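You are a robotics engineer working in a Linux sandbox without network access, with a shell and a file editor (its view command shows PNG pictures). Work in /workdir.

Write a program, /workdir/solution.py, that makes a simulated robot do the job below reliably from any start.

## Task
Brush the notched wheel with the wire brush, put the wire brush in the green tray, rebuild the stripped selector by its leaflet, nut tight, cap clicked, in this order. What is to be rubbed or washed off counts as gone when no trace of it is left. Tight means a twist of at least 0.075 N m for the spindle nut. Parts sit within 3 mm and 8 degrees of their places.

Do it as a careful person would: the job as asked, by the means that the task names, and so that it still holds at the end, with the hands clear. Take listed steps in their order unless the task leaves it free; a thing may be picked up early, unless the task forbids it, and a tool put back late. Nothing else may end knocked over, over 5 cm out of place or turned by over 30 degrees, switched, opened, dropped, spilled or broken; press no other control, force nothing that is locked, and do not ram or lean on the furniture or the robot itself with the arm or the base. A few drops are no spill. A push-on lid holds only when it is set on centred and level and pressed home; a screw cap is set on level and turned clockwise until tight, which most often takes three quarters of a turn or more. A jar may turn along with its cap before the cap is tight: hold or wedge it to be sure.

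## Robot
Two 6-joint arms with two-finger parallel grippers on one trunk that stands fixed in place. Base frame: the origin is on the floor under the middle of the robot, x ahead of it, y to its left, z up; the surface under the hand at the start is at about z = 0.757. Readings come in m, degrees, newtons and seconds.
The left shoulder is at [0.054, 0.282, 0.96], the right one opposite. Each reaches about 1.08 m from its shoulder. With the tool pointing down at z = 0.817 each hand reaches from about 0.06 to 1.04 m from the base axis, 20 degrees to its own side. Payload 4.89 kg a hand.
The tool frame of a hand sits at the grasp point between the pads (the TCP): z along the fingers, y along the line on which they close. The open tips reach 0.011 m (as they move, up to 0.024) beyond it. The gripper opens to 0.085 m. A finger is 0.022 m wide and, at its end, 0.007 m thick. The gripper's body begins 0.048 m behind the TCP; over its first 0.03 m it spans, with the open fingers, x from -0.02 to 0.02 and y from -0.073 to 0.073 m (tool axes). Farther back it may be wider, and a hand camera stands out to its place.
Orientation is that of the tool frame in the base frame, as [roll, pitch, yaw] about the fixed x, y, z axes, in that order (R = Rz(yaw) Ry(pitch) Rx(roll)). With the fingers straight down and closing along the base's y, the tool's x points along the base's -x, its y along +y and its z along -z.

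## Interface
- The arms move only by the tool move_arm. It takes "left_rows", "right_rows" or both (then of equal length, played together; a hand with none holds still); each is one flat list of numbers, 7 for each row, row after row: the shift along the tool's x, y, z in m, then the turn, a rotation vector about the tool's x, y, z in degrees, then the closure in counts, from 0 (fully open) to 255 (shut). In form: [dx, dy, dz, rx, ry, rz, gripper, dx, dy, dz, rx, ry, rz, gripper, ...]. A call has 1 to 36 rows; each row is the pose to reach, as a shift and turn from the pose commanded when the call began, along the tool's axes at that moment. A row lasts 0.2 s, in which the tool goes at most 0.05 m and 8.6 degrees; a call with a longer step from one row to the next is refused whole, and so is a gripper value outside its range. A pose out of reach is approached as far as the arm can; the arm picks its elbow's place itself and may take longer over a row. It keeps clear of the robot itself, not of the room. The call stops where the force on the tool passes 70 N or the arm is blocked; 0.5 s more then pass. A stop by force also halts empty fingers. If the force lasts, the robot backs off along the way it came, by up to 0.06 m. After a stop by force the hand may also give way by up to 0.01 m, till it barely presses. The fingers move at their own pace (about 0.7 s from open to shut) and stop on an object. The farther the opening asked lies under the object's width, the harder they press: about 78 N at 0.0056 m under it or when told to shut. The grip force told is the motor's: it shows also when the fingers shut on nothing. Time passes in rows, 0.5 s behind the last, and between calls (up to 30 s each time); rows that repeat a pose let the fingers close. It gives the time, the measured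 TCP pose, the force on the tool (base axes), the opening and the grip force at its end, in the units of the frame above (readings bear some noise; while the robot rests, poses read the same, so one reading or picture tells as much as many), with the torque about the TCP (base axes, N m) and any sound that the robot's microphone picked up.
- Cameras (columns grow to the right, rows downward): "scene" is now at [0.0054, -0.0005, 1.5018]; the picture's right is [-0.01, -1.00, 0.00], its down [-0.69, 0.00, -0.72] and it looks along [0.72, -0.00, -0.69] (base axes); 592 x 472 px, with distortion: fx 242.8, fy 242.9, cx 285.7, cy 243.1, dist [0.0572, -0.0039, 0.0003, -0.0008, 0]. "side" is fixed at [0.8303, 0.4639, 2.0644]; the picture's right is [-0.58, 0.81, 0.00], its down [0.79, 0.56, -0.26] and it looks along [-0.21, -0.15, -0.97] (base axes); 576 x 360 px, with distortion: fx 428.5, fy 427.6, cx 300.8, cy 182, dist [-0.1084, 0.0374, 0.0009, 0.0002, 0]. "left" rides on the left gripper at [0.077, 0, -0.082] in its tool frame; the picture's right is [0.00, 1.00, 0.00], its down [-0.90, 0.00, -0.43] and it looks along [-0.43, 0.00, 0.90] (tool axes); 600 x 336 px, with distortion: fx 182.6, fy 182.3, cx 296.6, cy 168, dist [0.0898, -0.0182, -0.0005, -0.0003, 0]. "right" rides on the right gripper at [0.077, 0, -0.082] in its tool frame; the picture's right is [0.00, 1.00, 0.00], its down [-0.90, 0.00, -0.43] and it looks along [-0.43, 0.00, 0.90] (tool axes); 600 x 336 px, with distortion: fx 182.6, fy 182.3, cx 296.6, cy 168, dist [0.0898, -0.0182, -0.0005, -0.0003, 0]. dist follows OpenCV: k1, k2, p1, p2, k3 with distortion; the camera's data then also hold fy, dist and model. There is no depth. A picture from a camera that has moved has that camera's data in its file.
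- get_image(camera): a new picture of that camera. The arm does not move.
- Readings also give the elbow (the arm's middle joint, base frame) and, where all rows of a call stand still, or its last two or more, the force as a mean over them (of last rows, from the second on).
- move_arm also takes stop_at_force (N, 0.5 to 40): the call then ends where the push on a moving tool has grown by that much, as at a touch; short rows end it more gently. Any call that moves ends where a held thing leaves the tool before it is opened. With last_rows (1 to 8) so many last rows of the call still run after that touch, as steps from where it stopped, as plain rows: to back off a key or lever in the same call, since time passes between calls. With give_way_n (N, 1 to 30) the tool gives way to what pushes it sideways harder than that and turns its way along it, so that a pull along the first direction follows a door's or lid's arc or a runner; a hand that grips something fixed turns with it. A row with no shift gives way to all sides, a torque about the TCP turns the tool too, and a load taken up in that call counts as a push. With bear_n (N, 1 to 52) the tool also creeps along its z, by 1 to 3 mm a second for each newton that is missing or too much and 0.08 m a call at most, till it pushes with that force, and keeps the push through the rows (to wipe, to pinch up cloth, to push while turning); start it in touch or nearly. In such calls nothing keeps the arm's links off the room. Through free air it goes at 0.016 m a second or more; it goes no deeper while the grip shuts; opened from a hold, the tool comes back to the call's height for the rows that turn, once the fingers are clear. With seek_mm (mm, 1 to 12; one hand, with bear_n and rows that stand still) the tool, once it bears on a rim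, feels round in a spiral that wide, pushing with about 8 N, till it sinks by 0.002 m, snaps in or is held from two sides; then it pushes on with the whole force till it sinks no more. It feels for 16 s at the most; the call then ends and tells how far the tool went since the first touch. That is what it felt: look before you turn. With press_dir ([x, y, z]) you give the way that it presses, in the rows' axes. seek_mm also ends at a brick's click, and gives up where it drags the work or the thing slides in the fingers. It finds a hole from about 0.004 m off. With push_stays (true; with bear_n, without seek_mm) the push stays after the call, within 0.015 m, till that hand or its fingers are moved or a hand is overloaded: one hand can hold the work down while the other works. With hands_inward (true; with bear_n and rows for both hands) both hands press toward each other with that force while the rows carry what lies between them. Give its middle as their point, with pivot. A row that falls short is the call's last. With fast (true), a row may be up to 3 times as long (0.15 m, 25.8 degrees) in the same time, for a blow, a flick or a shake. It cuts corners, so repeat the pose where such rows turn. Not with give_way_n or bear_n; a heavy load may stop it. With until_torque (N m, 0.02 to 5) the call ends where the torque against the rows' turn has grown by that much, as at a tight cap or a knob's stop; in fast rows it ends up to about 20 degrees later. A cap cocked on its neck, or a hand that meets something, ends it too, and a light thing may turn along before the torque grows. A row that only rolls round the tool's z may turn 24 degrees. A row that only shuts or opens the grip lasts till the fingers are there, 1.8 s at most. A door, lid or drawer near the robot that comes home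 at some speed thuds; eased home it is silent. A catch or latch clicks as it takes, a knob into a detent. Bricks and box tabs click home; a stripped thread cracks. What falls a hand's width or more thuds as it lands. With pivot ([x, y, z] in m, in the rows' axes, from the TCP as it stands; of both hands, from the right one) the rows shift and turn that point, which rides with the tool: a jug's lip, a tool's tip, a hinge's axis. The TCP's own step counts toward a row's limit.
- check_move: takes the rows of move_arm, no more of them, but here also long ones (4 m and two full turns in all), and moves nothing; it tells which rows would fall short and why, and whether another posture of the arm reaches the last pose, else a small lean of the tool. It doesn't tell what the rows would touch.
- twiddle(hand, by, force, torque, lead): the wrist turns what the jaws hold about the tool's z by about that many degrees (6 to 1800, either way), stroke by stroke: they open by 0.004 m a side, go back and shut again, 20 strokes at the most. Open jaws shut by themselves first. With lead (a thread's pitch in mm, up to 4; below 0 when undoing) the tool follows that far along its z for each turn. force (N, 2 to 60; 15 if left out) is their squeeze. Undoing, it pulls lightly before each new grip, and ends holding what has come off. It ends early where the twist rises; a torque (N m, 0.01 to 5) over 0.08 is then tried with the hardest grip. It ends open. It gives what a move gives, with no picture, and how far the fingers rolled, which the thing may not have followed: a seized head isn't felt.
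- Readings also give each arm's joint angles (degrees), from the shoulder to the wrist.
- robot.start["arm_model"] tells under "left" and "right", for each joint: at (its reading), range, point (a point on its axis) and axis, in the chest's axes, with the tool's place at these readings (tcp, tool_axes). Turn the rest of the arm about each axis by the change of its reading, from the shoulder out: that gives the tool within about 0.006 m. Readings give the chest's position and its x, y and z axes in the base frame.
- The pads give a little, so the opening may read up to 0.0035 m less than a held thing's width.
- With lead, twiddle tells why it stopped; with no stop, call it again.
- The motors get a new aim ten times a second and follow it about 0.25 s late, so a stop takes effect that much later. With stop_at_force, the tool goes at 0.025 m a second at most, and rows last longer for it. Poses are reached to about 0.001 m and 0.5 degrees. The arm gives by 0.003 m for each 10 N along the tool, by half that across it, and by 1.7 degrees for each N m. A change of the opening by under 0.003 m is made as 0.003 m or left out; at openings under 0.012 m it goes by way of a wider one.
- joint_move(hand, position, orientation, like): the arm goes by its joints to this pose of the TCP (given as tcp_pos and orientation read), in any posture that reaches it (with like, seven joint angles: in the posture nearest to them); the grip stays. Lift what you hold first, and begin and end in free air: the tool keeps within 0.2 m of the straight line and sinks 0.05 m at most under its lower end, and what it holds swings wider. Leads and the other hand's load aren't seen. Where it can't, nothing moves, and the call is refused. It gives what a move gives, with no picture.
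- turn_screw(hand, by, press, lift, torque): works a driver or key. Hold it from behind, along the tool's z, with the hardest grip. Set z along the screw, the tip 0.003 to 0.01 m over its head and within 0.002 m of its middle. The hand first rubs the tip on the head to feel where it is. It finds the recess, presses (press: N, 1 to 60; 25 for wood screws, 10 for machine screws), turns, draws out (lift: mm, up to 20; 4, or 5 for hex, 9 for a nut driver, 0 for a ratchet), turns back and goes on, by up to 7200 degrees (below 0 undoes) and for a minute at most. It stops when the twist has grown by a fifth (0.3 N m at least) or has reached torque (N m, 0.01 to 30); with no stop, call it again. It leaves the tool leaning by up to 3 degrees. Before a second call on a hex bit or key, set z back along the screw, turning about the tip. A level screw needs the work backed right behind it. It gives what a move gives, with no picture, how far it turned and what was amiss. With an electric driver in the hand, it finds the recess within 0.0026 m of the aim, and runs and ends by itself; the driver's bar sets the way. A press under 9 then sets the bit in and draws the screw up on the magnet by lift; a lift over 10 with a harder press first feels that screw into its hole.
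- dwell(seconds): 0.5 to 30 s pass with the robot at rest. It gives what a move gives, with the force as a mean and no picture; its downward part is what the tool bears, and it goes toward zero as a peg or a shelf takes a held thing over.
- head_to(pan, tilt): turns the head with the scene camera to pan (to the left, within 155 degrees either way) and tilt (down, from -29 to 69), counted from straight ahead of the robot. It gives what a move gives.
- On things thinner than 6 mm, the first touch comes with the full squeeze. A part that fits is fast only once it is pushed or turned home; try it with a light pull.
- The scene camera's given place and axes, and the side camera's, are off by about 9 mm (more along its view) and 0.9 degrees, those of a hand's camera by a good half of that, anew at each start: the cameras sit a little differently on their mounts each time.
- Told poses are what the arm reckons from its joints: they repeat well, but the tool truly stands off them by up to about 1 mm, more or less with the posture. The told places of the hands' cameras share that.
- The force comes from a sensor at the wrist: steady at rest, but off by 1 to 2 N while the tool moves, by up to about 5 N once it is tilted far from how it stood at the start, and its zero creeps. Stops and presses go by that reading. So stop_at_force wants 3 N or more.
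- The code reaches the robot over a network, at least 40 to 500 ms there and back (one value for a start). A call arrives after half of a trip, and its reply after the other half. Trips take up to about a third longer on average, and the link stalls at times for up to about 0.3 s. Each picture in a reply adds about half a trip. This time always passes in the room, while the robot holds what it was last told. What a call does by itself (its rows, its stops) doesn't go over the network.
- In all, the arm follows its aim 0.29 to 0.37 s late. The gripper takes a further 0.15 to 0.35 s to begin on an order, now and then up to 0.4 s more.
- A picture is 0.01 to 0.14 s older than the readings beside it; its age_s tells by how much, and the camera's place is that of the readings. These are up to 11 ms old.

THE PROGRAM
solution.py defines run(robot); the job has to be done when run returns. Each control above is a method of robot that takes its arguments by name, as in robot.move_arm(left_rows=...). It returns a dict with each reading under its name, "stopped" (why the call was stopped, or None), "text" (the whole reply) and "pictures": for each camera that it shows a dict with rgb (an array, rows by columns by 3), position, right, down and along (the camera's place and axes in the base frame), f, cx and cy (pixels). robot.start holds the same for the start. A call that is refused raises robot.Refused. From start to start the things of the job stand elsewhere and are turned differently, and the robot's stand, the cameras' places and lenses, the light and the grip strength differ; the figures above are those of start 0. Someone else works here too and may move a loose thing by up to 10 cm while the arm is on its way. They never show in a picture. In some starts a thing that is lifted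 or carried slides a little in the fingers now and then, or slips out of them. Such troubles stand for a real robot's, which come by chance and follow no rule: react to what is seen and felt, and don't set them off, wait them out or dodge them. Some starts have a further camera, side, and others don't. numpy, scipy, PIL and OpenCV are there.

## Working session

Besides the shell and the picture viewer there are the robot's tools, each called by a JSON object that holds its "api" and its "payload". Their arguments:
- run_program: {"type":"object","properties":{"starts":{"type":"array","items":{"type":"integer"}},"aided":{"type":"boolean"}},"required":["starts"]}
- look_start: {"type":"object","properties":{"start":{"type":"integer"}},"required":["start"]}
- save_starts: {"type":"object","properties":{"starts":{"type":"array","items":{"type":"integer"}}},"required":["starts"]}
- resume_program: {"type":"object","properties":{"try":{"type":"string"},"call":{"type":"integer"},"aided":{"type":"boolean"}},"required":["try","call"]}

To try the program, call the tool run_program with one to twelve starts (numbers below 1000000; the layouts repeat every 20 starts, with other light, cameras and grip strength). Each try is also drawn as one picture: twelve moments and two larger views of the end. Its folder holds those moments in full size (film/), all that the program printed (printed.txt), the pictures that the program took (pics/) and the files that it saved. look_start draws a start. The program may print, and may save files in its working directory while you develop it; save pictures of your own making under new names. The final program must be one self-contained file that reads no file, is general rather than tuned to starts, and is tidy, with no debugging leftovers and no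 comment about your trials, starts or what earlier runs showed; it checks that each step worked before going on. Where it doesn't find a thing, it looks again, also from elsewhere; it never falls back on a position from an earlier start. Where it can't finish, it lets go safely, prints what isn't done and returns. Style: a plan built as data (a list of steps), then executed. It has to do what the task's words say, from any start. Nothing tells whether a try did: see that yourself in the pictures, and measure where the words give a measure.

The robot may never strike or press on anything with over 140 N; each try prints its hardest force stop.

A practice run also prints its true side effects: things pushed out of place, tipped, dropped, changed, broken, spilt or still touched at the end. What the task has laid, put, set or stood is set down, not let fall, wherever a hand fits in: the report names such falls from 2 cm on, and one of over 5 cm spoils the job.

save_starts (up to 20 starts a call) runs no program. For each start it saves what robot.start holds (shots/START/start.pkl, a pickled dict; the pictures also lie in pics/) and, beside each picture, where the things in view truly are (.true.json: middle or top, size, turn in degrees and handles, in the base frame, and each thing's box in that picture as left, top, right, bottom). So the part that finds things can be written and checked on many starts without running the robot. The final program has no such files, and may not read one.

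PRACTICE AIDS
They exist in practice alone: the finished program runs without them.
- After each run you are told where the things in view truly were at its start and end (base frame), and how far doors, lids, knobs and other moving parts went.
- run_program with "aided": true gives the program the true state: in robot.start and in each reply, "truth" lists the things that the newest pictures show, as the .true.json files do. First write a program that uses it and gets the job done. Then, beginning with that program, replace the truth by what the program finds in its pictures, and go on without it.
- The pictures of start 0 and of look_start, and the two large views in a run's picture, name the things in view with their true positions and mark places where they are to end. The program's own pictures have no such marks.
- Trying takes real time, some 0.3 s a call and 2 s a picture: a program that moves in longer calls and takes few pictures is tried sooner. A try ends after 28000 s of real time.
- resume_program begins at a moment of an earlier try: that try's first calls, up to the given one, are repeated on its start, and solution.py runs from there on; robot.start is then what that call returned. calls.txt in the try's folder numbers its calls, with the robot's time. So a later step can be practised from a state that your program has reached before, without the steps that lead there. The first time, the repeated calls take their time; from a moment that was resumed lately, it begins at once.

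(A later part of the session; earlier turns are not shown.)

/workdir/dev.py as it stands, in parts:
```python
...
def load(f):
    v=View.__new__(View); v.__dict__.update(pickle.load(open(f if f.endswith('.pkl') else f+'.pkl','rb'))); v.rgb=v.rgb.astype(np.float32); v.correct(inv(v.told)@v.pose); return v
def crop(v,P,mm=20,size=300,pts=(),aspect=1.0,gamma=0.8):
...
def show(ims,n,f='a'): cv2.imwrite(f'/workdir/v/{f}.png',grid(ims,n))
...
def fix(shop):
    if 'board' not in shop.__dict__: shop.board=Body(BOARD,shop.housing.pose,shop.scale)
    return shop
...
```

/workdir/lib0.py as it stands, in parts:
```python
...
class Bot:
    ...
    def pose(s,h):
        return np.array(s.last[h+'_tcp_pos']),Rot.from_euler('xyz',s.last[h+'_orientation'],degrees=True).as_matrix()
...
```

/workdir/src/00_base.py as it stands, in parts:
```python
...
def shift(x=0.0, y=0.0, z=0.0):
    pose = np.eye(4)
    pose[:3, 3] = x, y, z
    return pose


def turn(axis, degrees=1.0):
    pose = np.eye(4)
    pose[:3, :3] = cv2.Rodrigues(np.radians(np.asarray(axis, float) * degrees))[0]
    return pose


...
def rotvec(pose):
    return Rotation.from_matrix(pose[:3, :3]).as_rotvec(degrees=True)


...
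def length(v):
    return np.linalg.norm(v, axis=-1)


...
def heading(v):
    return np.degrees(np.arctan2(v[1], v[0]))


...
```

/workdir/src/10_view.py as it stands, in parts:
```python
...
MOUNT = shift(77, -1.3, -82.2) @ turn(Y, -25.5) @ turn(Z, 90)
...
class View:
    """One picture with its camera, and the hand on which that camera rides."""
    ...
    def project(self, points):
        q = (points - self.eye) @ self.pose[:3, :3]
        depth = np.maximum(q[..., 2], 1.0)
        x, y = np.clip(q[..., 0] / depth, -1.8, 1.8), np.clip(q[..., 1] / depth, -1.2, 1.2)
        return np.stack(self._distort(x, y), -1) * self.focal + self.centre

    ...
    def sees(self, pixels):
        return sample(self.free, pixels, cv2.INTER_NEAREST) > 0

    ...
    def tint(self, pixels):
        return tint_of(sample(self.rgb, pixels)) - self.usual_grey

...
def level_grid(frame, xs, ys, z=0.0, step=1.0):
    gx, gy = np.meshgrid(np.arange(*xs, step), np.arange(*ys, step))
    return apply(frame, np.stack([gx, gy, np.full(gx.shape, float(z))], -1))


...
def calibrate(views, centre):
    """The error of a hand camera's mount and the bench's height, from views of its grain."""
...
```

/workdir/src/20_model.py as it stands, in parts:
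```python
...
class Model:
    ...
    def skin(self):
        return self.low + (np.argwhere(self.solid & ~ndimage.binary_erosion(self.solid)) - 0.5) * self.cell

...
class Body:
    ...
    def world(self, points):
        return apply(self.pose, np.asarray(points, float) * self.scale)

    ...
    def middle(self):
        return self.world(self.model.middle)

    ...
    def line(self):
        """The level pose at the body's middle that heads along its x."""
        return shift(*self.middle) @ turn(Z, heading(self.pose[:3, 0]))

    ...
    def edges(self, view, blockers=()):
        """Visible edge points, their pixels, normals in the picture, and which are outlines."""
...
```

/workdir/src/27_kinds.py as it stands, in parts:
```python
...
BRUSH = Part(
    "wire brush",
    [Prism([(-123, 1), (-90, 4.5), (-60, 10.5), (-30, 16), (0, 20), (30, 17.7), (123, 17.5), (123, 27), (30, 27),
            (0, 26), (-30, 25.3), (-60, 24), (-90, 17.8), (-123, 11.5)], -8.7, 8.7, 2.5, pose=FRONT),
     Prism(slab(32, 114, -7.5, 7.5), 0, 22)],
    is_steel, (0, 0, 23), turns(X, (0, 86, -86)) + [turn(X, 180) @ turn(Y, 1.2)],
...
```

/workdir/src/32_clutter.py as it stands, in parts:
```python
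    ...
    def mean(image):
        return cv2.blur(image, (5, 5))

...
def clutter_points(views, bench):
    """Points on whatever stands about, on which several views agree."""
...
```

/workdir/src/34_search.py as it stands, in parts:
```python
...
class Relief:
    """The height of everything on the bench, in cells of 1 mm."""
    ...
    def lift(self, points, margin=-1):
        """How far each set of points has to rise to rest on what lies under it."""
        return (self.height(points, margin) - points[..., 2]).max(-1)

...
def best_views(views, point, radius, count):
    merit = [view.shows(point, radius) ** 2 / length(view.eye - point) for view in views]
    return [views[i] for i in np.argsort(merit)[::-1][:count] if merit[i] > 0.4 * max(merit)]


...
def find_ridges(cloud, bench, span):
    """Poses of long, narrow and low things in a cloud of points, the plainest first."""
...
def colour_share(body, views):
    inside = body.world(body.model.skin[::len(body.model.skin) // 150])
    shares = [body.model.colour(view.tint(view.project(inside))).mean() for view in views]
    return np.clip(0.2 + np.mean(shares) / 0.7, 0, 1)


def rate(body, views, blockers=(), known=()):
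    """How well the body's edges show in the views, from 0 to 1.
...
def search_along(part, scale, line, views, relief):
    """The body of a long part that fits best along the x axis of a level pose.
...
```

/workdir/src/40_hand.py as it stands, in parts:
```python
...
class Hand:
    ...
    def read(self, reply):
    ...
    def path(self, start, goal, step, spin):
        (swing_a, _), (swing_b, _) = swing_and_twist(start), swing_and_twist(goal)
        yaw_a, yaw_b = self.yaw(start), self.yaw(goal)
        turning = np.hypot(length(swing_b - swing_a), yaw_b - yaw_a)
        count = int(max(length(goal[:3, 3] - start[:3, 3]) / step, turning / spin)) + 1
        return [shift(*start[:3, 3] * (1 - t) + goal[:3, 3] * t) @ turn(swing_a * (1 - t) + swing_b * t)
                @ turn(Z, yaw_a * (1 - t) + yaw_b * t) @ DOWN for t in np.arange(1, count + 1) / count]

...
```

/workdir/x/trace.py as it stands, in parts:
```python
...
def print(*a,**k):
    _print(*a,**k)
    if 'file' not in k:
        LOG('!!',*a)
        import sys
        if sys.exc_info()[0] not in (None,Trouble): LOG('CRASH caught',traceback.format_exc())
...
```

View /workdir/v/a.png

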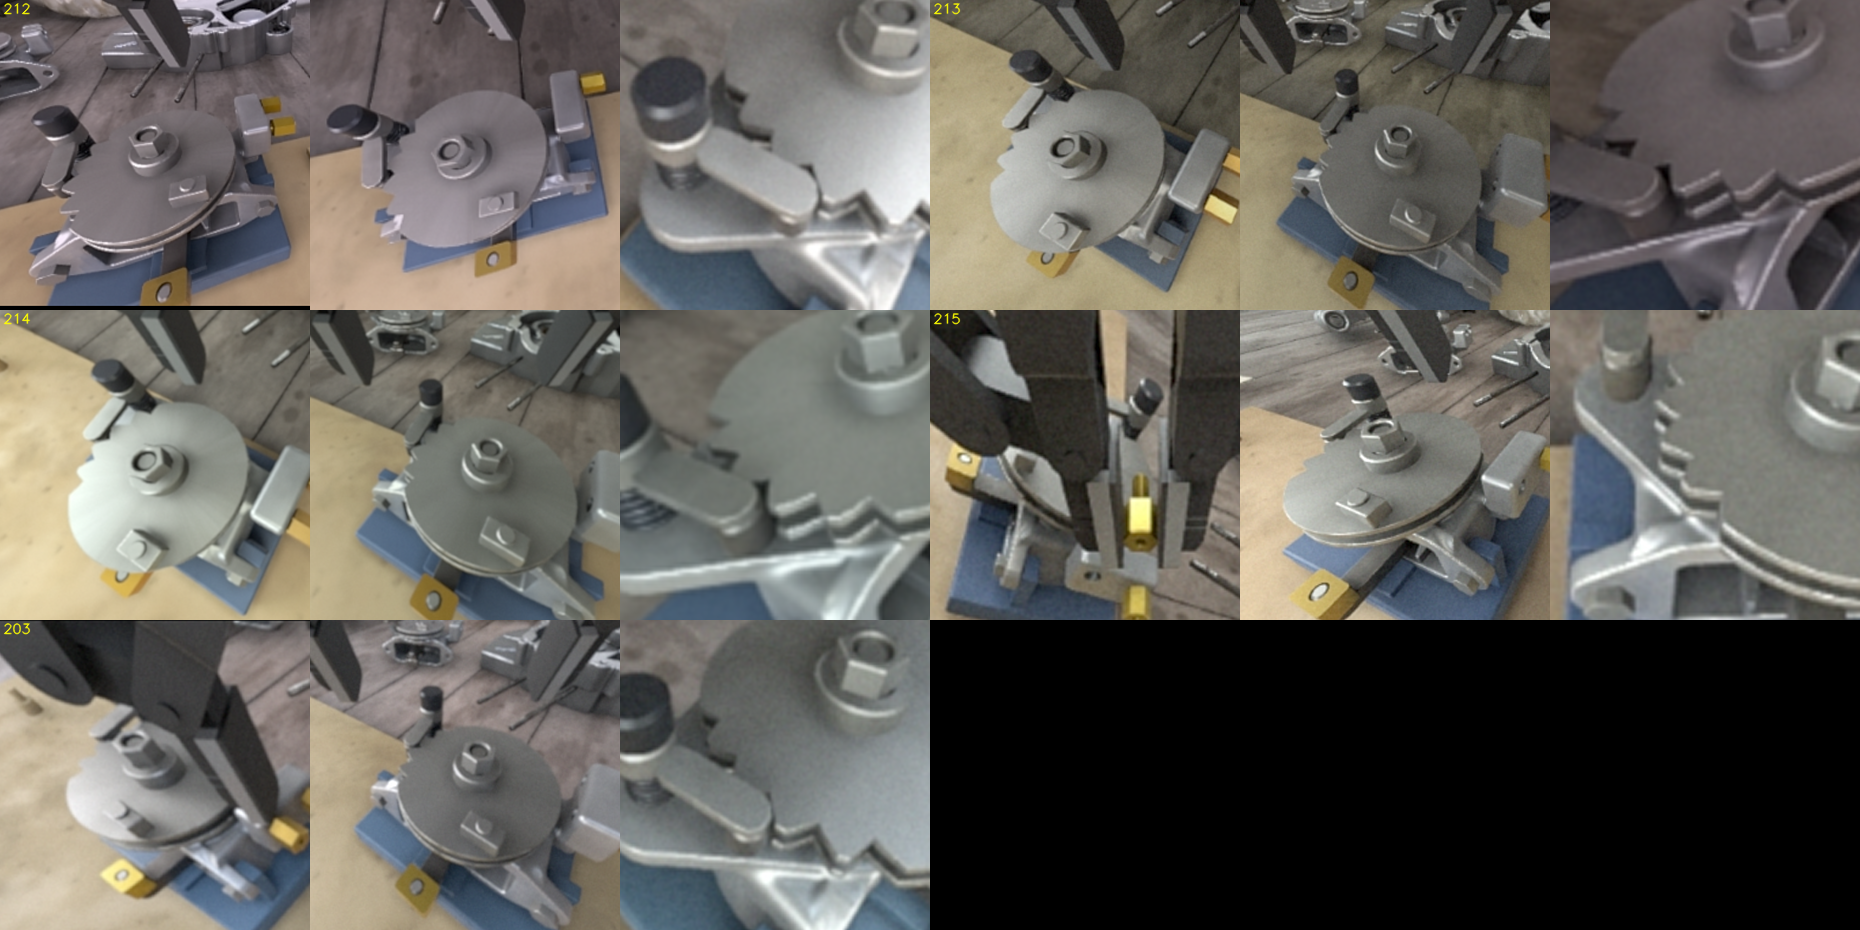

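View /workdir/runs/043_start214/film.png

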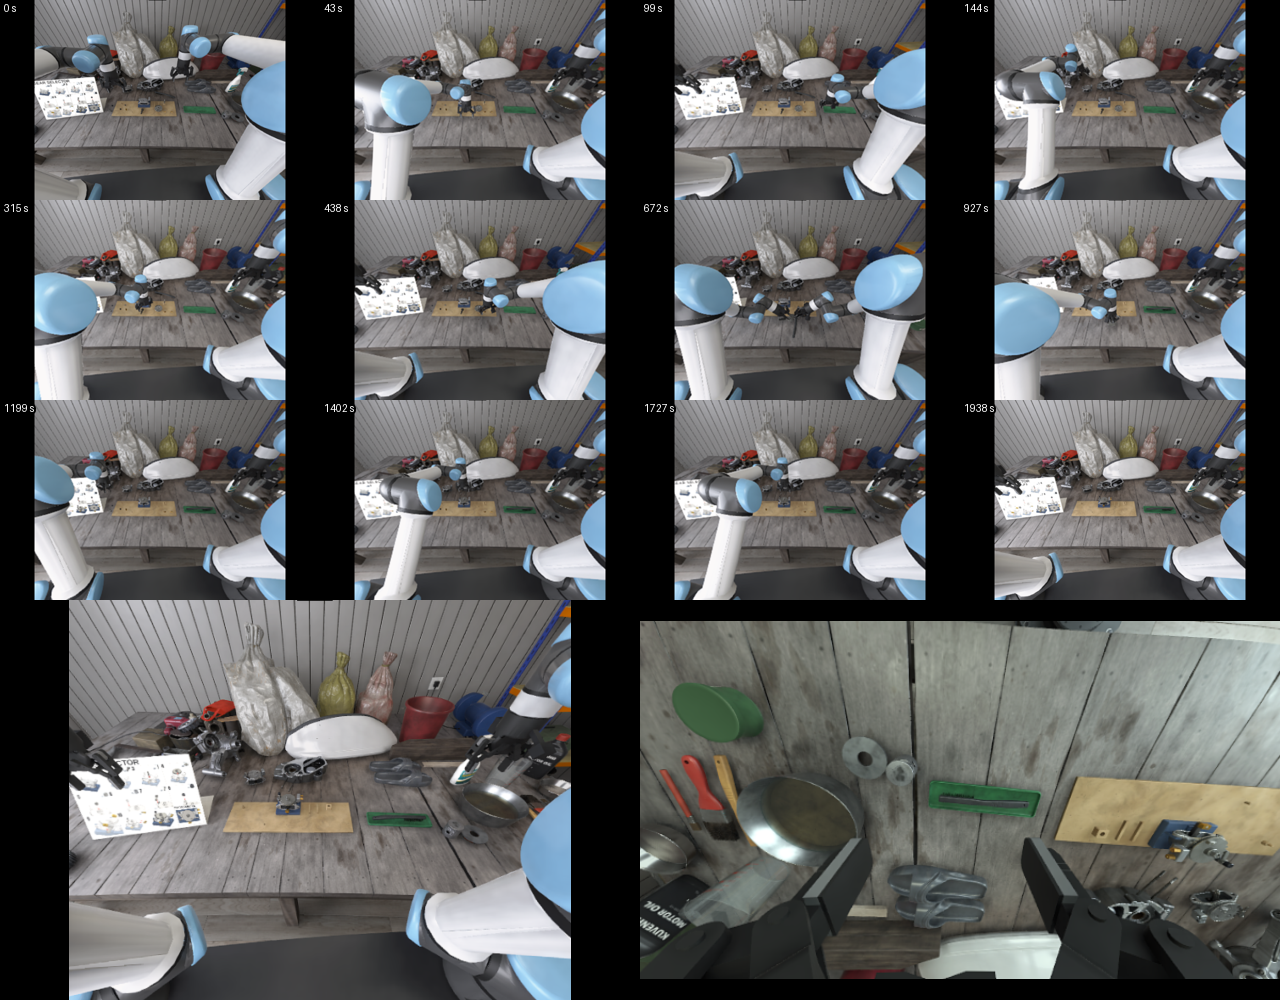

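{"api": "run_program", "payload": {"starts": [216,217,218,219]}}

```text
start 216: the program ran to its end; ended at 1943 s after 946 calls; force stops 0; side effects: none; picture: runs/044_start216/film.png
truly, at the start (base frame, m): wire brush middle [0.817, -0.23, 0.777], turned 56.0 degrees; notched wheel middle [0.626, -0.053, 0.784], turned -180.0 degrees; green tray top [0.586, -0.397, 0.766], turned -83.0 degrees; shift arm middle [0.539, -0.051, 0.78], turned -33.0 degrees; selector spindle middle [0.689, -0.11, 0.803], turned -93.0 degrees; lever spring middle [0.733, 0.308, 0.777], turned 141.0 degrees; detent lever middle [0.542, 0.154, 0.768], turned -173.0 degrees; brass shoe middle [0.55, 0.362, 0.771], turned 177.0 degrees; cable adjuster middle [0.582, -0.099, 0.776], turned -3.0 degrees; cable adjuster middle [0.578, -0.162, 0.776], turned -3.0 degrees; spindle nut middle [0.686, 0.229, 0.775], turned 134.0 degrees; black pivot cap middle [0.647, 0.254, 0.776], turned 48.0 degrees; selector housing middle [0.692, 0.096, 0.815], turned -93.0 degrees; green tray middle [0.586, -0.397, 0.769], turned -83.0 degrees; selector parts board middle [0.646, 0.089, 0.776], turned -93.0 degrees
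truly, at the end (base frame, m): 
truly, parts that move: roller lever turns from 0 (shut) to 18 (open) degrees: 0.1 at the start, 0.1 to 0.1 on the way, 0.1 at the end; selector wheel turns from -36 (shut) to 36 (open) degrees: 0 at the start, 0 to 0 on the way, 0 at the end; lever roller turns from 0 (shut) to 360 (open) degrees: 0.2 at the start, 0.2 to 0.2 on the way, 0.2 at the end
plug in the back cable adjuster: the cable adjuster does not go home
All steps are done.

start 217: the program ran to its end; ended at 1690 s after 975 calls; force stops 0; side effects: none; picture: runs/044_start217/film.png
truly, at the start (base frame, m): wire brush middle [0.928, -0.044, 0.776], turned 172.0 degrees; notched wheel middle [0.734, 0.125, 0.787], turned 91.0 degrees; green tray top [0.705, -0.275, 0.766], turned -62.0 degrees; shift arm middle [0.678, 0.428, 0.78], turned 173.0 degrees; selector spindle middle [0.743, 0.049, 0.802], turned -89.0 degrees; lever spring middle [0.612, 0.45, 0.777], turned 0.0 degrees; detent lever middle [0.803, 0.152, 0.768], turned -176.0 degrees; brass shoe middle [0.786, 0.507, 0.768], turned -88.0 degrees; cable adjuster middle [0.639, 0.052, 0.776], turned 1.0 degrees; cable adjuster middle [0.64, -0.01, 0.776], turned 1.0 degrees; spindle nut middle [0.694, 0.347, 0.775], turned -77.0 degrees; black pivot cap middle [0.749, 0.409, 0.776], turned 78.0 degrees; selector housing middle [0.73, 0.247, 0.813], turned -89.0 degrees; selector parts board middle [0.687, 0.237, 0.776], turned -89.0 degrees; green tray middle [0.705, -0.275, 0.769], turned -62.0 degrees; selector wheel middle [0.95, 0.463, 0.807], turned to 0.0 degrees (shut -36.0, open 36.0)
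truly, at the end (base frame, m): 
truly, parts that move: selector wheel turns from -36 (shut) to 36 (open) degrees: 0 at the start, 0 to 0 on the way, 0 at the end; roller lever turns from 0 (shut) to 18 (open) degrees: 0 at the start, 0 to 0 on the way, 0 at the end; lever roller turns from 0 (shut) to 360 (open) degrees: 0 at the start, 0 to 0 on the way, 0 at the end
All steps are done.

start 218: the program ran to its end; ended at 2105 s after 1306 calls; force stops 0; side effects: wire brush was dropped, not set down; picture: runs/044_start218/film.png
truly, at the start (base frame, m): wire brush middle [0.913, -0.091, 0.771], turned 82.0 degrees; notched wheel middle [0.751, 0.062, 0.782], turned 96.0 degrees; green tray top [0.758, -0.324, 0.761], turned -79.0 degrees; shift arm middle [0.722, -0.13, 0.774], turned 166.0 degrees; selector spindle middle [0.766, -0.013, 0.797], turned -84.0 degrees; lever spring middle [0.56, 0.377, 0.763], turned -115.0 degrees; detent lever middle [0.72, 0.493, 0.762], turned -163.0 degrees; brass shoe middle [0.587, 0.414, 0.77], turned -100.0 degrees; cable adjuster middle [0.661, -0.02, 0.771], turned 6.0 degrees; cable adjuster middle [0.668, -0.082, 0.771], turned 6.0 degrees; spindle nut middle [0.655, 0.296, 0.77], turned -22.0 degrees; black pivot cap middle [0.663, 0.334, 0.77], turned 36.0 degrees; green tray middle [0.758, -0.324, 0.764], turned -79.0 degrees; selector housing middle [0.735, 0.186, 0.809], turned -84.0 degrees; selector parts board middle [0.693, 0.171, 0.77], turned -84.0 degrees; piston middle [0.682, -0.545, 0.789], turned -54.0 degrees
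truly, at the end (base frame, m): wire brush middle [0.599, -0.272, 0.766], turned -84.0 degrees; notched wheel middle [0.751, 0.062, 0.782], turned 96.0 degrees; green tray top [0.759, -0.324, 0.761], turned -79.0 degrees; shift arm middle [0.722, -0.13, 0.774], turned 166.0 degrees; selector spindle middle [0.766, -0.013, 0.797], turned -84.0 degrees; lever spring middle [0.56, 0.377, 0.763], turned -115.0 degrees; detent lever middle [0.72, 0.493, 0.762], turned -163.0 degrees; brass shoe middle [0.587, 0.414, 0.77], turned -100.0 degrees; cable adjuster middle [0.661, -0.02, 0.771], turned 6.0 degrees; cable adjuster middle [0.668, -0.082, 0.771], turned 6.0 degrees; spindle nut middle [0.655, 0.296, 0.77], turned -22.0 degrees; black pivot cap middle [0.663, 0.334, 0.77], turned 36.0 degrees; piston middle [0.682, -0.545, 0.789], turned -54.0 degrees; stator plate middle [0.677, -0.631, 0.768], turned -74.0 degrees
truly, parts that move: roller lever turns from 0 (shut) to 18 (open) degrees: 0 at the start, 0 to 0 on the way, 0 at the end; selector wheel turns from -36 (shut) to 36 (open) degrees: 0 at the start, 0 to 0 on the way, 0 at the end; lever roller turns from 0 (shut) to 360 (open) degrees: 0 at the start, 0 to 0 on the way, 0 at the end; degreaser spray trigger turns from 0 (shut) to 20 (open) degrees: -0 at the start, -0 to -0 on the way, -0 at the end
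brush the notched wheel: the wire brush slipped from the fingers
brush the notched wheel: the wire brush is not to be found
brush the notched wheel: the wire brush is not to be found
brush the notched wheel: the wire brush is not to be found
brush the notched wheel: the wire brush is not to be found
brush the notched wheel: the wire brush is not to be found
brush the notched wheel: the wire brush is not to be found
Not done: brush the notched wheel; set the notched wheel down; put the wire brush in the green tray; slide in the shift arm; put in the spindle; put on the notched wheel; screw the nut tight; turn the wheel back to its middle notch; put on the spring; put on the detent lever; put on the cap; press the cap until it clicks; put on the brass shoe; plug in the back cable adjuster; plug in the front cable adjuster; push the cable adjusters home; see that the wheel still stands straight; see that the wire brush is still in the green tray

start 219: the program ran to its end; ended at 1719 s after 1048 calls; force stops 0; side effects: none; picture: runs/044_start219/film.png
truly, at the start (base frame, m): wire brush middle [0.927, 0.032, 0.765], turned 87.0 degrees; notched wheel middle [0.756, 0.165, 0.775], turned -88.0 degrees; green tray top [0.722, -0.23, 0.754], turned -94.0 degrees; shift arm middle [0.543, 0.374, 0.762], turned -153.0 degrees; selector spindle middle [0.74, 0.087, 0.79], turned -85.0 degrees; lever spring middle [0.59, 0.479, 0.765], turned -13.0 degrees; detent lever middle [0.536, 0.511, 0.755], turned -69.0 degrees; brass shoe middle [0.596, 0.514, 0.764], turned -86.0 degrees; cable adjuster middle [0.636, 0.082, 0.764], turned 5.0 degrees; cable adjuster middle [0.641, 0.02, 0.764], turned 5.0 degrees; spindle nut middle [0.642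, 0.411, 0.763], turned 42.0 degrees; black pivot cap middle [0.682, 0.559, 0.764], turned -97.0 degrees; green tray middle [0.722, -0.23, 0.757], turned -94.0 degrees
truly, at the end (base frame, m): wire brush middle [0.722, -0.232, 0.768], turned 85.0 degrees; notched wheel middle [0.712, 0.284, 0.83], turned -86.0 degrees; green tray top [0.722, -0.23, 0.754], turned -94.0 degrees; shift arm middle [0.691, 0.283, 0.792], turned -85.0 degrees; selector spindle middle [0.712, 0.285, 0.814], turned -86.0 degrees; lever spring middle [0.733, 0.329, 0.824], turned 28.0 degrees; detent lever middle [0.722, 0.328, 0.829], turned -87.0 degrees; brass shoe middle [0.666, 0.281, 0.796], turned -86.0 degrees; cable adjuster middle [0.726, 0.227, 0.825], turned 5.0 degrees; cable adjuster middle [0.747, 0.229, 0.825], turned 5.0 degrees; spindle nut middle [0.712, 0.285, 0.842], turned -110.0 degrees; black pivot cap middle [0.733, 0.329, 0.844], turned -124.0 degrees; piston middle [0.647, -0.444, 0.779], turned -55.0 degrees; stator plate middle [0.64, -0.53, 0.761], turned -75.0 degrees; grease tin lid middle [0.598, -0.78, 0.796], turned -85.0 degrees
truly, parts that move: roller lever turns from 0 (shut) to 18 (open) degrees: 0.1 at the start, 0.1 to 0.1 on the way, 0.1 at the end; selector wheel turns from -36 (shut) to 36 (open) degrees: 0 at the start, 0 to 0 on the way, 0 at the end; degreaser spray trigger turns from 0 (shut) to 20 (open) degrees: -0 at the start, -0 to -0 on the way, -0 at the end; lever roller turns from 0 (shut) to 360 (open) degrees: 0.2 at the start, 0.2 to 0.2 on the way, 0.2 at the end
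brush the notched wheel: the wire brush slipped from the fingers
plug in the back cable adjuster: the cable adjuster does not go home
plug in the back cable adjuster: the cable adjuster slipped from the fingers
All steps are done.
```

```bash
cd /workdir
python3 - <<'E'
import glob,json,os
fs=sorted(glob.glob('runs/044_start218/pics/*.json'),key=lambda f:int(os.path.basename(f).split('_')[0]))
print(len(fs))
o=[]
for f in fs:
    n=int(os.path.basename(f).split('_')[0])
    if 190<n<480:
        j=json.load(open(f));o.append('%s %d,%d,%d'%(os.path.basename(f)[:-5].replace('_right','R').replace('_left','L'),*[x*1000 for x in j['position']]))
print(' | '.join(o))
E
```

```text
590
191L 586,314,865 | 193L 598,236,854 | 196L 677,227,896 | 198L 652,292,896 | 200L 590,349,869 | 202L 610,270,857 | 205L 690,265,867 | 207L 660,331,898 | 209L 516,437,868 | 211L 482,365,856 | 213L 539,313,867 | 215L 556,380,897 | 218L 809,492,867 | 221L 770,570,1067 | 223L 684,558,956 | 226L 730,496,897 | 230L 540,471,867 | 232L 511,397,858 | 234L 572,348,867 | 236L 585,417,897 | 239L 730,160,894 | 241L 644,97,913 | 243L 678,-3,894 | 246L 743,66,894 | 251R 796,34,967 | 253R 723,-132,967 | 255R 861,-250,965 | 257R 833,-141,966 | 259R 900,-187,900 | 272R 421,-27,965 | 274R 358,-195,965 | 276R 501,-309,964 | 278R 527,-147,964 | 280R 532,-125,900 | 291L 731,161,894 | 294L 644,97,913 | 296L 678,-3,895 | 299L 743,67,894 | 304R 644,-154,970 | 306R 532,-296,969 | 308R 637,-445,969 | 310R 708,-299,970 | 312R 576,-215,966 | 314R 588,-314,965 | 316R 598,-412,965 | 318R 738,-396,965 | 320R 728,-298,965 | 322R 716,-198,965 | 325R 924,-267,960 | 327R 805,-394,960 | 330R 891,-553,1030 | 333R 853,-416,1051 | 335R 914,-228,961 | 337R 803,-359,961 | 340R 895,-515,1050 | 343R 862,-384,1050 | 346R 599,-77,976 | 348R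 509,-235,975 | 350R 633,-368,976 | 352R 684,-214,975 | 354R 557,0,941 | 356R 569,-110,940 | 358R 583,-218,940 | 360R 643,-347,1025 | 362R 785,-291,1025 | 364R 889,-219,1025 | 366R 870,-137,1025 | 368R 842,-64,1024 | 371R 717,-28,980 | 373R 729,-147,979 | 376L 509,436,941 | 378L 521,327,942 | 380L 533,218,940 | 382L 546,110,941 | 384L 851,57,1027 | 386L 849,138,1025 | 388L 839,227,1025 | 390L 829,317,1027 | 392L 819,406,1025 | 394L 810,495,1027 | 398L 664,449,980 | 400L 677,330,981 | 402L 689,211,980 | 404L 705,92,981 | 408R 899,-182,963 | 410R 912,-269,965 | 413R 927,-415,1014 | 416R 930,-305,965 | 418R 920,-221,959 | 420R 810,-353,960 | 423R 903,-509,1040 | 426R 857,-380,1049 | 429R 518,-78,960 | 431R 530,-186,959 | 433R 591,-315,1045 | 435R 734,-258,1044 | 437R 837,-187,1044 | 439R 827,-97,1043 | 441R 818,-9,1044 | 443R 678,-114,999 | 446L 457,469,960 | 448L 469,360,959 | 450L 482,250,961 | 452L 494,142,960 | 454L 507,31,960 | 456L 808,81,1046 | 458L 797,171,1045 | 460L 788,260,1045 | 463L 777,349,1044 | 465L 768,439,1045 | 467L 757,528,1055 | 470L 612,481,999 | 472L 625,362,999 | 474L 640,243,1000 | 476L 652,124,1000 | 478L 666,4,1000
```

View /workdir/runs/044_start218/film.png

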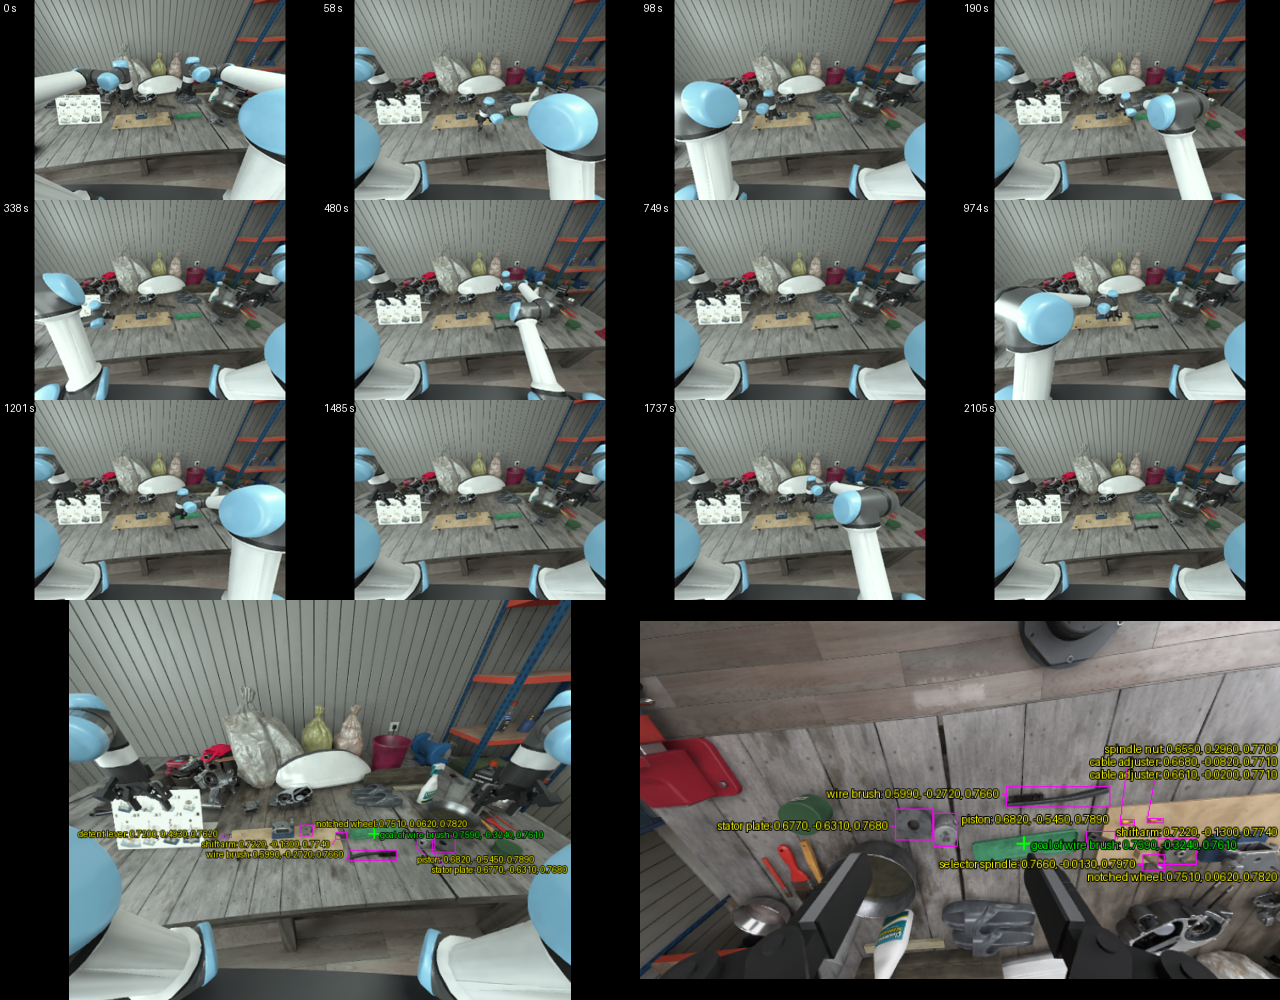

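```bash
cd /workdir && cat >> dev.py <<'E'
def PICS(run,a,b,fix=None,side=None):
    from PIL import Image
    import types
    o=[]
    for f in sorted(glob.glob('/workdir/runs/%s/pics/*.json'%run),key=lambda f:int(os.path.basename(f).split('_')[0])):
        n,c=os.path.basename(f)[:-5].split('_')
        if not a<=int(n)<=b or c not in('left','right') or side and c!=side: continue
        j=json.load(open(f));j['rgb']=np.array(Image.open(f[:-4]+'png').convert('RGB'))
        h=types.SimpleNamespace(pose=View(j).told@inv(MOUNT),gap=85,fix=np.eye(4) if fix is None else fix,name=c)
        v=View(j,h);v.id=int(n);o.append(v)
    return o
E
cat > t.py <<'E'
exec(open('dev.py').read())
R='044_start218'
vs=[v for v in PICS(R,1,75,side='right') if v.eye[2]<1050];print([(v.id,*v.eye.round()) for v in vs])
vs=vs[:6];fix,z=calibrate(vs,np.r_[vs[0].eye[:2],757]);print(z,fix[:3,3],rotvec(fix));pickle.dump((fix,z),open('fix218.p','wb'))
ground=Relief(z);ims=[]
for a,b in((304,310),(346,352)):
    vs=PICS(R,a,b,fix);line=shift(599,-272,766)@turn(Z,-84)
    best=search_along(BRUSH,0.955,line,vs,ground);print(best.middle,best.likeness,best.score,rate(best,vs),colour_share(best,vs),rotvec(inv(best.line)@best.pose),heading(best.pose[:3,0]))
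    ims+=[crop(v,(599,-272,766),140,900,[best.edges(v)[0][::2]],aspect=.45) for v in vs[1::2]]
show(ims,2)
E
python3 t.py
```

```text
[(38, np.float64(447.0), np.float64(-47.0), np.float64(925.0)), (41, np.float64(530.0), np.float64(24.0), np.float64(910.0)), (43, np.float64(517.0), np.float64(-39.0), np.float64(1016.0)), (46, np.float64(543.0), np.float64(-97.0), np.float64(910.0)), (48, np.float64(557.0), np.float64(-34.0), np.float64(926.0))]
756.9387164695487 [ 6.02 -5.65  7.9 ] [-0.13 -0.03 -0.02]
[ 599.46 -271.08  766.34] 0.7687169517302093 0.24435357796409113 0.44427923366198385 1.0 [-87.63  -0.23  -0.22] -83.62778666023672
[ 599.63 -271.63  766.08] 0.8088627069103378 0.25711478857126624 0.46748143476593856 1.0 [-88.12   0.05   0.05] -83.5347867212345
```

View /workdir/v/a.png

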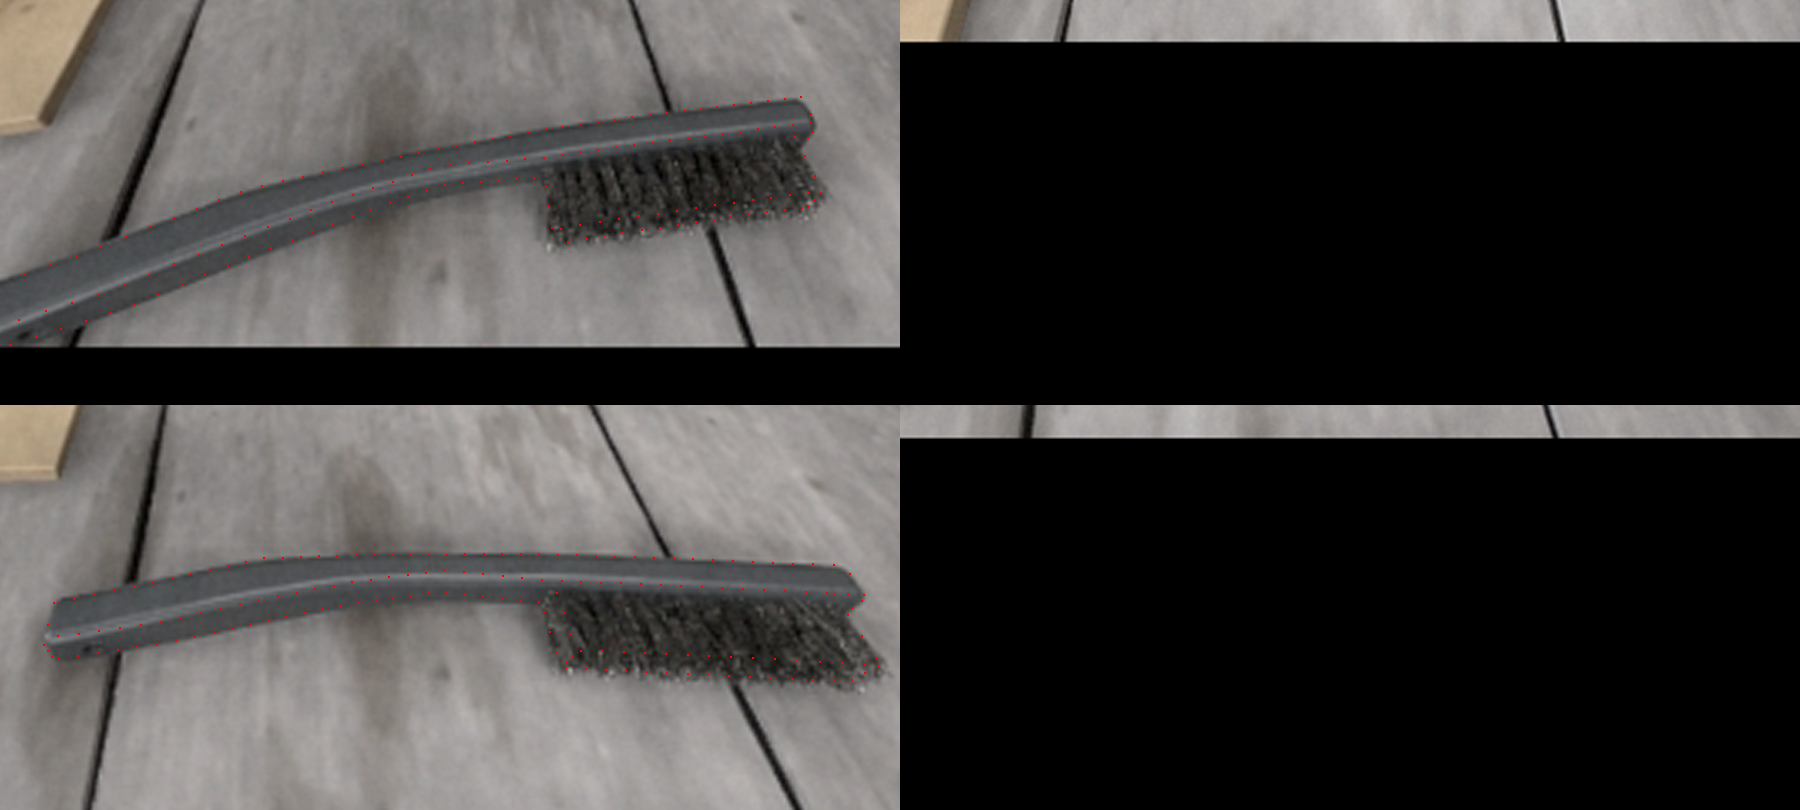

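```bash
cd /workdir && cat src/30_find.py src/32_clutter.py; grep -n "^def is_" -A3 src/25_parts.py src/27_kinds.py | cut -d- -f3- | head -50
cat > t.py <<'E'
exec(open('dev.py').read())
R='044_start218';fix,z=pickle.load(open('fix218.p','rb'));ims=[]
for a,b in((312,322),(354,373),(429,443)):
    vs=PICS(R,a,b,fix,'right');cloud=clutter_points(vs,z)
    im=np.zeros((500,600,3),np.uint8)
    for p in cloud: cv2.circle(im,(int(50-p[1]),int(950-p[0])),0,tuple(map(int,cv2.applyColorMap(np.uint8([[min(255,(p[2]-z)*6)]]),2)[0,0])))
    lines=[]
    for l in find_ridges(cloud,z,210):
        if all(length((l-o)[:3,3])>60 for o in lines): lines.append(l)
    print([(*l[:2,3].round().tolist(),round(heading(l[:3,0]))) for l in lines])
    ims.append(im)
show(ims,3)
E
python3 t.py
```

```text
# ---------------------------------------------------------------- finding the board

def colour_map(views, grid, test):
    """For each point of the grid, whether any view shows a colour that passes the test."""
    found = np.zeros(grid.shape[:-1], np.float32)
    for view in views:
        pixels = view.project(grid)
        found[view.sees(pixels) & test(view.tint(pixels))] = 1
    return found


def match_rectangles(views, centre, reach, yaws, rectangles):
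    """The level pose at which rectangles (colour test, x range, y range, weight) fit best."""
    best, step, span = (0, None), 4.0, (-reach, reach)
    maps = [colour_map(views, level_grid(shift(*centre), span, span, 0, step), test) for test, *_ in rectangles]
    for yaw in yaws:
        grid = level_grid(turn(Z, yaw), span, span, 0, step)
        fit = 0
        for colour, (_, xs, ys, weight) in zip(maps, rectangles):
            size = int(np.ptp(xs) / step), int(np.ptp(ys) / step)
            colour = sample(colour, (grid[..., :2] + reach) / step, cv2.INTER_NEAREST)
            inside = 1.5 * cv2.blur(colour, size) - 0.5 * cv2.blur(colour, (size[0] + 8, size[1] + 8))
            fit += weight * ndimage.shift(inside, (-np.mean(ys) / step, -np.mean(xs) / step), order=1)
        cell = np.unravel_index(fit.argmax(), fit.shape)
        if fit[cell] > best[0]:
            best = fit[cell], shift(*centre + grid[cell]) @ turn(Z, yaw)
    return best


def find_board(views, height):
    """The rough pose of the housing, from the wooden board and the blue base on it."""
    fit, pose = match_rectangles(views, (700, 50, height), 700, range(-135, -44, 3),
                                 [(is_wood, *np.multiply(BOARD_SPAN, 0.96), 1.0), (is_blue, (-60, 60), (-40, 50), 0.5)])
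    return pose if fit > 0.6 else None


# ---------------------------------------------------------------- mapping the clutter

def depth_points(view, others):
    """A point in space for every second pixel (NaN where unsure), by sweeping through depths."""
    def grey(v):
        return blur(np.log(v.rgb.mean(2) + 20), 1.0)

    def mean(image):
        return cv2.blur(image, (5, 5))

    pixels = np.stack(np.meshgrid(*[np.arange(0, n, 2) for n in view.free.shape[::-1]]), -1)
    rays = unit(view.local_rays(pixels) @ view.pose[:3, :3].T)
    here = sample(grey(view), pixels) - 4
    spread = mean(here ** 2) - mean(here) ** 2
    greys = [grey(other) - 4 for other in others]
    nearness = np.linspace(1 / 800, 1 / 130, 90)
    coarse = cv2.resize(rays, None, fx=0.25, fy=0.25, interpolation=cv2.INTER_AREA)

    def match(near, other, image):
        there = cv2.resize(other.project(view.eye + coarse / near).astype(np.float32), here.shape[::-1])
        warped = sample(image, there)
        both = mean(here * warped) - mean(here) * mean(warped)
        return other.sees(there) * (2 * both) / (spread + mean(warped ** 2) - mean(warped) ** 2 + 1e-4)

    fits = np.array([np.sort([match(near, *pair) for pair in zip(others, greys)], 0)[-2:].mean(0) for near in nearness])
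    best = fits.argmax(0).astype(np.int8)
    rival = fits.max(0, initial=0, where=np.abs(np.arange(len(fits), dtype=np.int8)[:, None, None] - best) > 4)
    sure = (fits.max(0) > 0.7) & (1 - fits.max(0) < 0.7 * (1 - rival)) & view.sees(pixels)
    return np.where(sure[..., None], view.eye + rays / nearness[best][..., None], np.nan)


def clutter_points(views, bench):
    """Points on whatever stands about, on which several views agree."""
    if len(views) < 3:
        return np.zeros((0, 3))
    clouds = []
    for view in views:
        others = sorted((v for v in views if length(v.eye - view.eye) > 40), key=lambda v: length(v.eye - view.eye))
        clouds.append(depth_points(view, others[:4]).astype(np.float32))
    points = np.vstack([cloud[cloud[..., 2] > bench + 6 + (length(cloud - view.eye) / 140) ** 2]
                        for view, cloud in zip(views, clouds)])
    agree, deny = 0, 0
    for view, cloud in zip(views, clouds):
        pixels, distance = view.project(points), length(points - view.eye)
        shown = sample(cloud, pixels / 2, cv2.INTER_NEAREST)
        beyond = np.where(view.sees(pixels), length(shown - view.eye) / distance, 0)
        agree += np.abs(beyond - 1) < 0.025
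        deny += beyond > 1.12
    return points[(agree >= 3) & (deny < agree - 1)]


src/27_kinds.py:9:def is_brass(tint):
    return tint[..., 1] > 0.55


src/27_kinds.py:13:def is_steel(tint):
    return tint[..., 1] < 0.22


src/27_kinds.py:17:def is_black(tint):
    return (tint[..., 1] < 0.15) & (tint[..., 0] < 0.1)


src/27_kinds.py:21:def is_wood(tint):
    return (tint[..., 0] > 0.05) & (tint[..., 1] > 0.17) & (np.abs(tint[..., 2]) < 0.12)


src/27_kinds.py:25:def is_blue(tint):
    return tint[..., 1] < -0.3


src/27_kinds.py:29:def is_green(tint):
    return tint[..., 2] > 0.22


[(720.0, -307.0, 102), (993.0, -357.0, 84), (739.0, -427.0, 93), (1005.0, -289.0, 75), (767.0, -482.0, 114), (834.0, -110.0, 3), (649.0, -132.0, 60), (784.0, -11.0, 24), (831.0, -198.0, 171), (697.0, 40.0, 138)]
[(667.0, -10.0, 99), (837.0, 202.0, 171), (1245.0, -176.0, 111), (994.0, -376.0, 84), (741.0, 12.0, 114), (798.0, -76.0, 126), (710.0, -188.0, 78), (648.0, 124.0, 138), (849.0, -110.0, 6), (727.0, -119.0, 72), (616.0, -166.0, 48), (610.0, 44.0, 30), (849.0, -28.0, 66)]
[(1229.0, -116.0, 108), (837.0, 202.0, 171), (995.0, -364.0, 84), (697.0, -237.0, 78), (1116.0, -249.0, 90), (1207.0, -28.0, 99), (611.0, -289.0, 96), (1321.0, -278.0, 135), (608.0, 37.0, 132), (766.0, 46.0, 24), (791.0, 245.0, 147), (782.0, 161.0, 27), (817.0, 93.0, 39), (608.0, -201.0, 54), (803.0, -175.0, 15)]
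```

View /workdir/v/a.png

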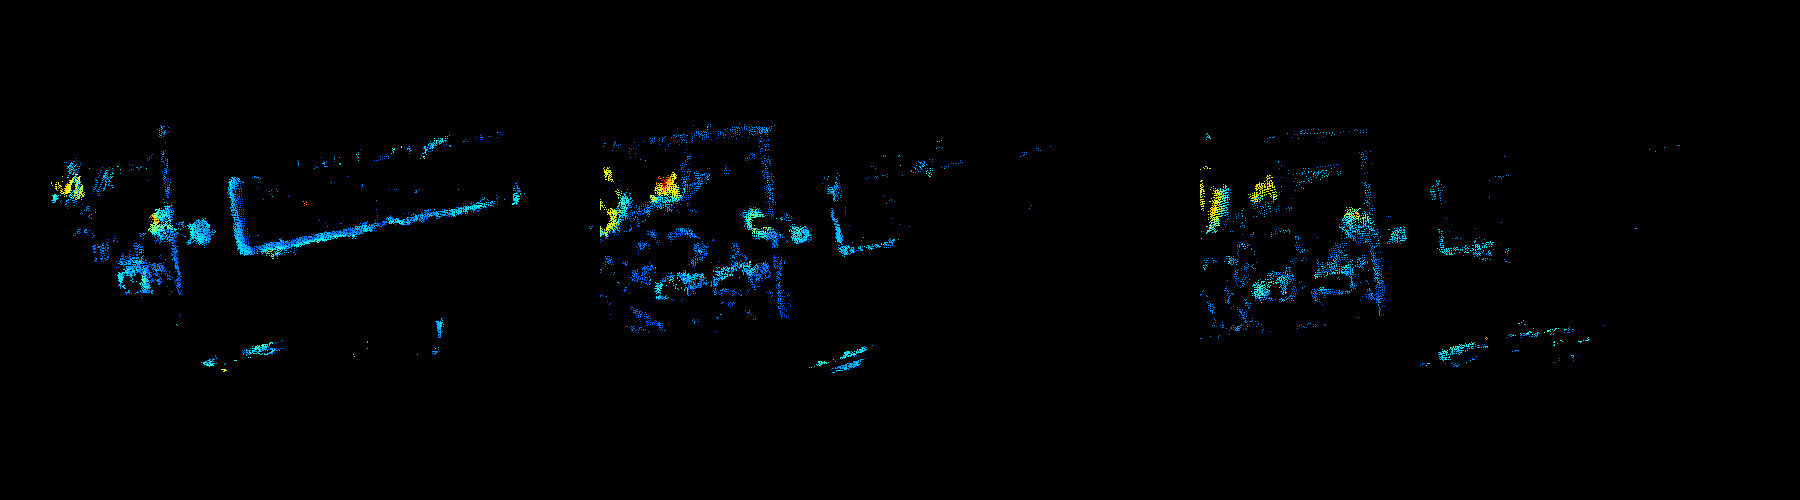

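```bash
cd /workdir && cat > t.py <<'E'
exec(open('dev.py').read())
R='044_start218';fix,z=pickle.load(open('fix218.p','rb'));ims=[]
_s=settle
def settle(g,v,r):
    b=_s(g,v,r)
    if b.score>.15: print('   ',b.middle.round(),'y%d'%heading(b.pose[:3,0]),'roll %d'%rotvec(inv(b.line)@b.pose)[0],'score %.2f rate %.2f'%(b.score,rate(b,v)),'lift %.1f'%r.lift(b.world(b.model.skin[::20])),'shown %.2f'%np.mean([x.sees(x.project(b.feelers)) for x in v]))
    return b
for a,b in((304,310),(346,352),(312,322)):
    vs=PICS(R,a,b,fix);line=shift(599,-272,766)@turn(Z,-84)
    if a==312: vs=best_views(vs,line[:3,3],100,3)
    print(search_along(BRUSH,0.955,line,vs,Relief(z)).likeness)
def dark_map(views,height):
    grid=level_grid(shift(750,0,height),(-600,600),(-700,700),0,2)
    light,total=0,1e-9
    for view in views:
        pixels=view.project(grid);weight=view.sees(pixels)*(200/length(grid-view.eye))**6
        light+=weight*view.tint(pixels)[...,0];total+=weight
    light=np.float32(light/total)
    fine,coarse=(cv2.morphologyEx(light,cv2.MORPH_CLOSE,np.ones((n,n))) for n in(4,25))
    return light,coarse-fine
for a,b in((312,322),(354,404),(429,478)):
    l,d=dark_map(PICS(R,a,b,fix),z+15)
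    ims+=[cv2.cvtColor(np.uint8(np.clip(x,0,255)).T[::-1,::-1][80:520,100:700].copy(),8) for x in(150+l*110,(d>.3)*150+d*100)]
show(ims[::2]+ims[1::2],3)
E
python3 t.py
```

```text
    [ 599. -271.  766.] y-83 roll -87 score 0.24 rate 0.44 lift -0.4 shown 0.25
    [ 596. -242.  766.] y-83 roll -85 score 0.16 rate 0.29 lift 0.4 shown 0.24
0.7687169517302093
    [ 600. -272.  766.] y-83 roll -88 score 0.26 rate 0.47 lift -0.9 shown 0.25
    [ 590. -244.  766.] y-84 roll -86 score 0.16 rate 0.30 lift -0.4 shown 0.25
    [ 610. -358.  766.] y97 roll 86 score 0.16 rate 0.29 lift -0.9 shown 0.25
0.8088627069103378
    [ 613. -296.  770.] y-80 roll 0 score 0.23 rate 0.23 lift 0.7 shown 1.00
    [ 609. -270.  770.] y-77 roll 0 score 0.22 rate 0.22 lift 0.0 shown 1.00
    [ 610. -239.  766.] y-77 roll 86 score 0.20 rate 0.20 lift -0.7 shown 0.97
    [ 614. -267.  766.] y-76 roll 85 score 0.18 rate 0.18 lift -0.4 shown 1.00
    [ 599. -271.  767.] y-83 roll -88 score 0.42 rate 0.42 lift -0.3 shown 0.99
    [ 604. -299.  766.] y-85 roll -86 score 0.32 rate 0.32 lift -1.2 shown 1.00
    [ 596. -261.  769.] y-86 roll 179 score 0.21 rate 0.21 lift 0.0 shown 0.99
    [ 618. -314.  770.] y-81 roll 179 score 0.20 rate 0.20 lift -0.9 shown 1.00
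    [ 617. -315.  770.] y98 roll -1 score 0.25 rate 0.25 lift -0.1 shown 1.00
    [ 628. -337.  770.] y96 roll 0 score 0.22 rate 0.22 lift -0.4 shown 1.00
    [ 600. -272.  766.] y103 roll 85 score 0.28 rate 0.28 lift -0.4 shown 1.00
    [ 607. -329.  766.] y98 roll 86 score 0.27 rate 0.27 lift 1.0 shown 1.00
    [ 618. -288.  766.] y97 roll -86 score 0.24 rate 0.24 lift -0.6 shown 1.00
    [ 620. -295.  766.] y96 roll -86 score 0.20 rate 0.20 lift 0.0 shown 1.00
    [ 626. -311.  768.] y97 roll 179 score 0.20 rate 0.20 lift 0.8 shown 1.00
    [ 599. -229.  770.] y102 roll 178 score 0.19 rate 0.19 lift -0.6 shown 0.93
1.3233659263982644
```

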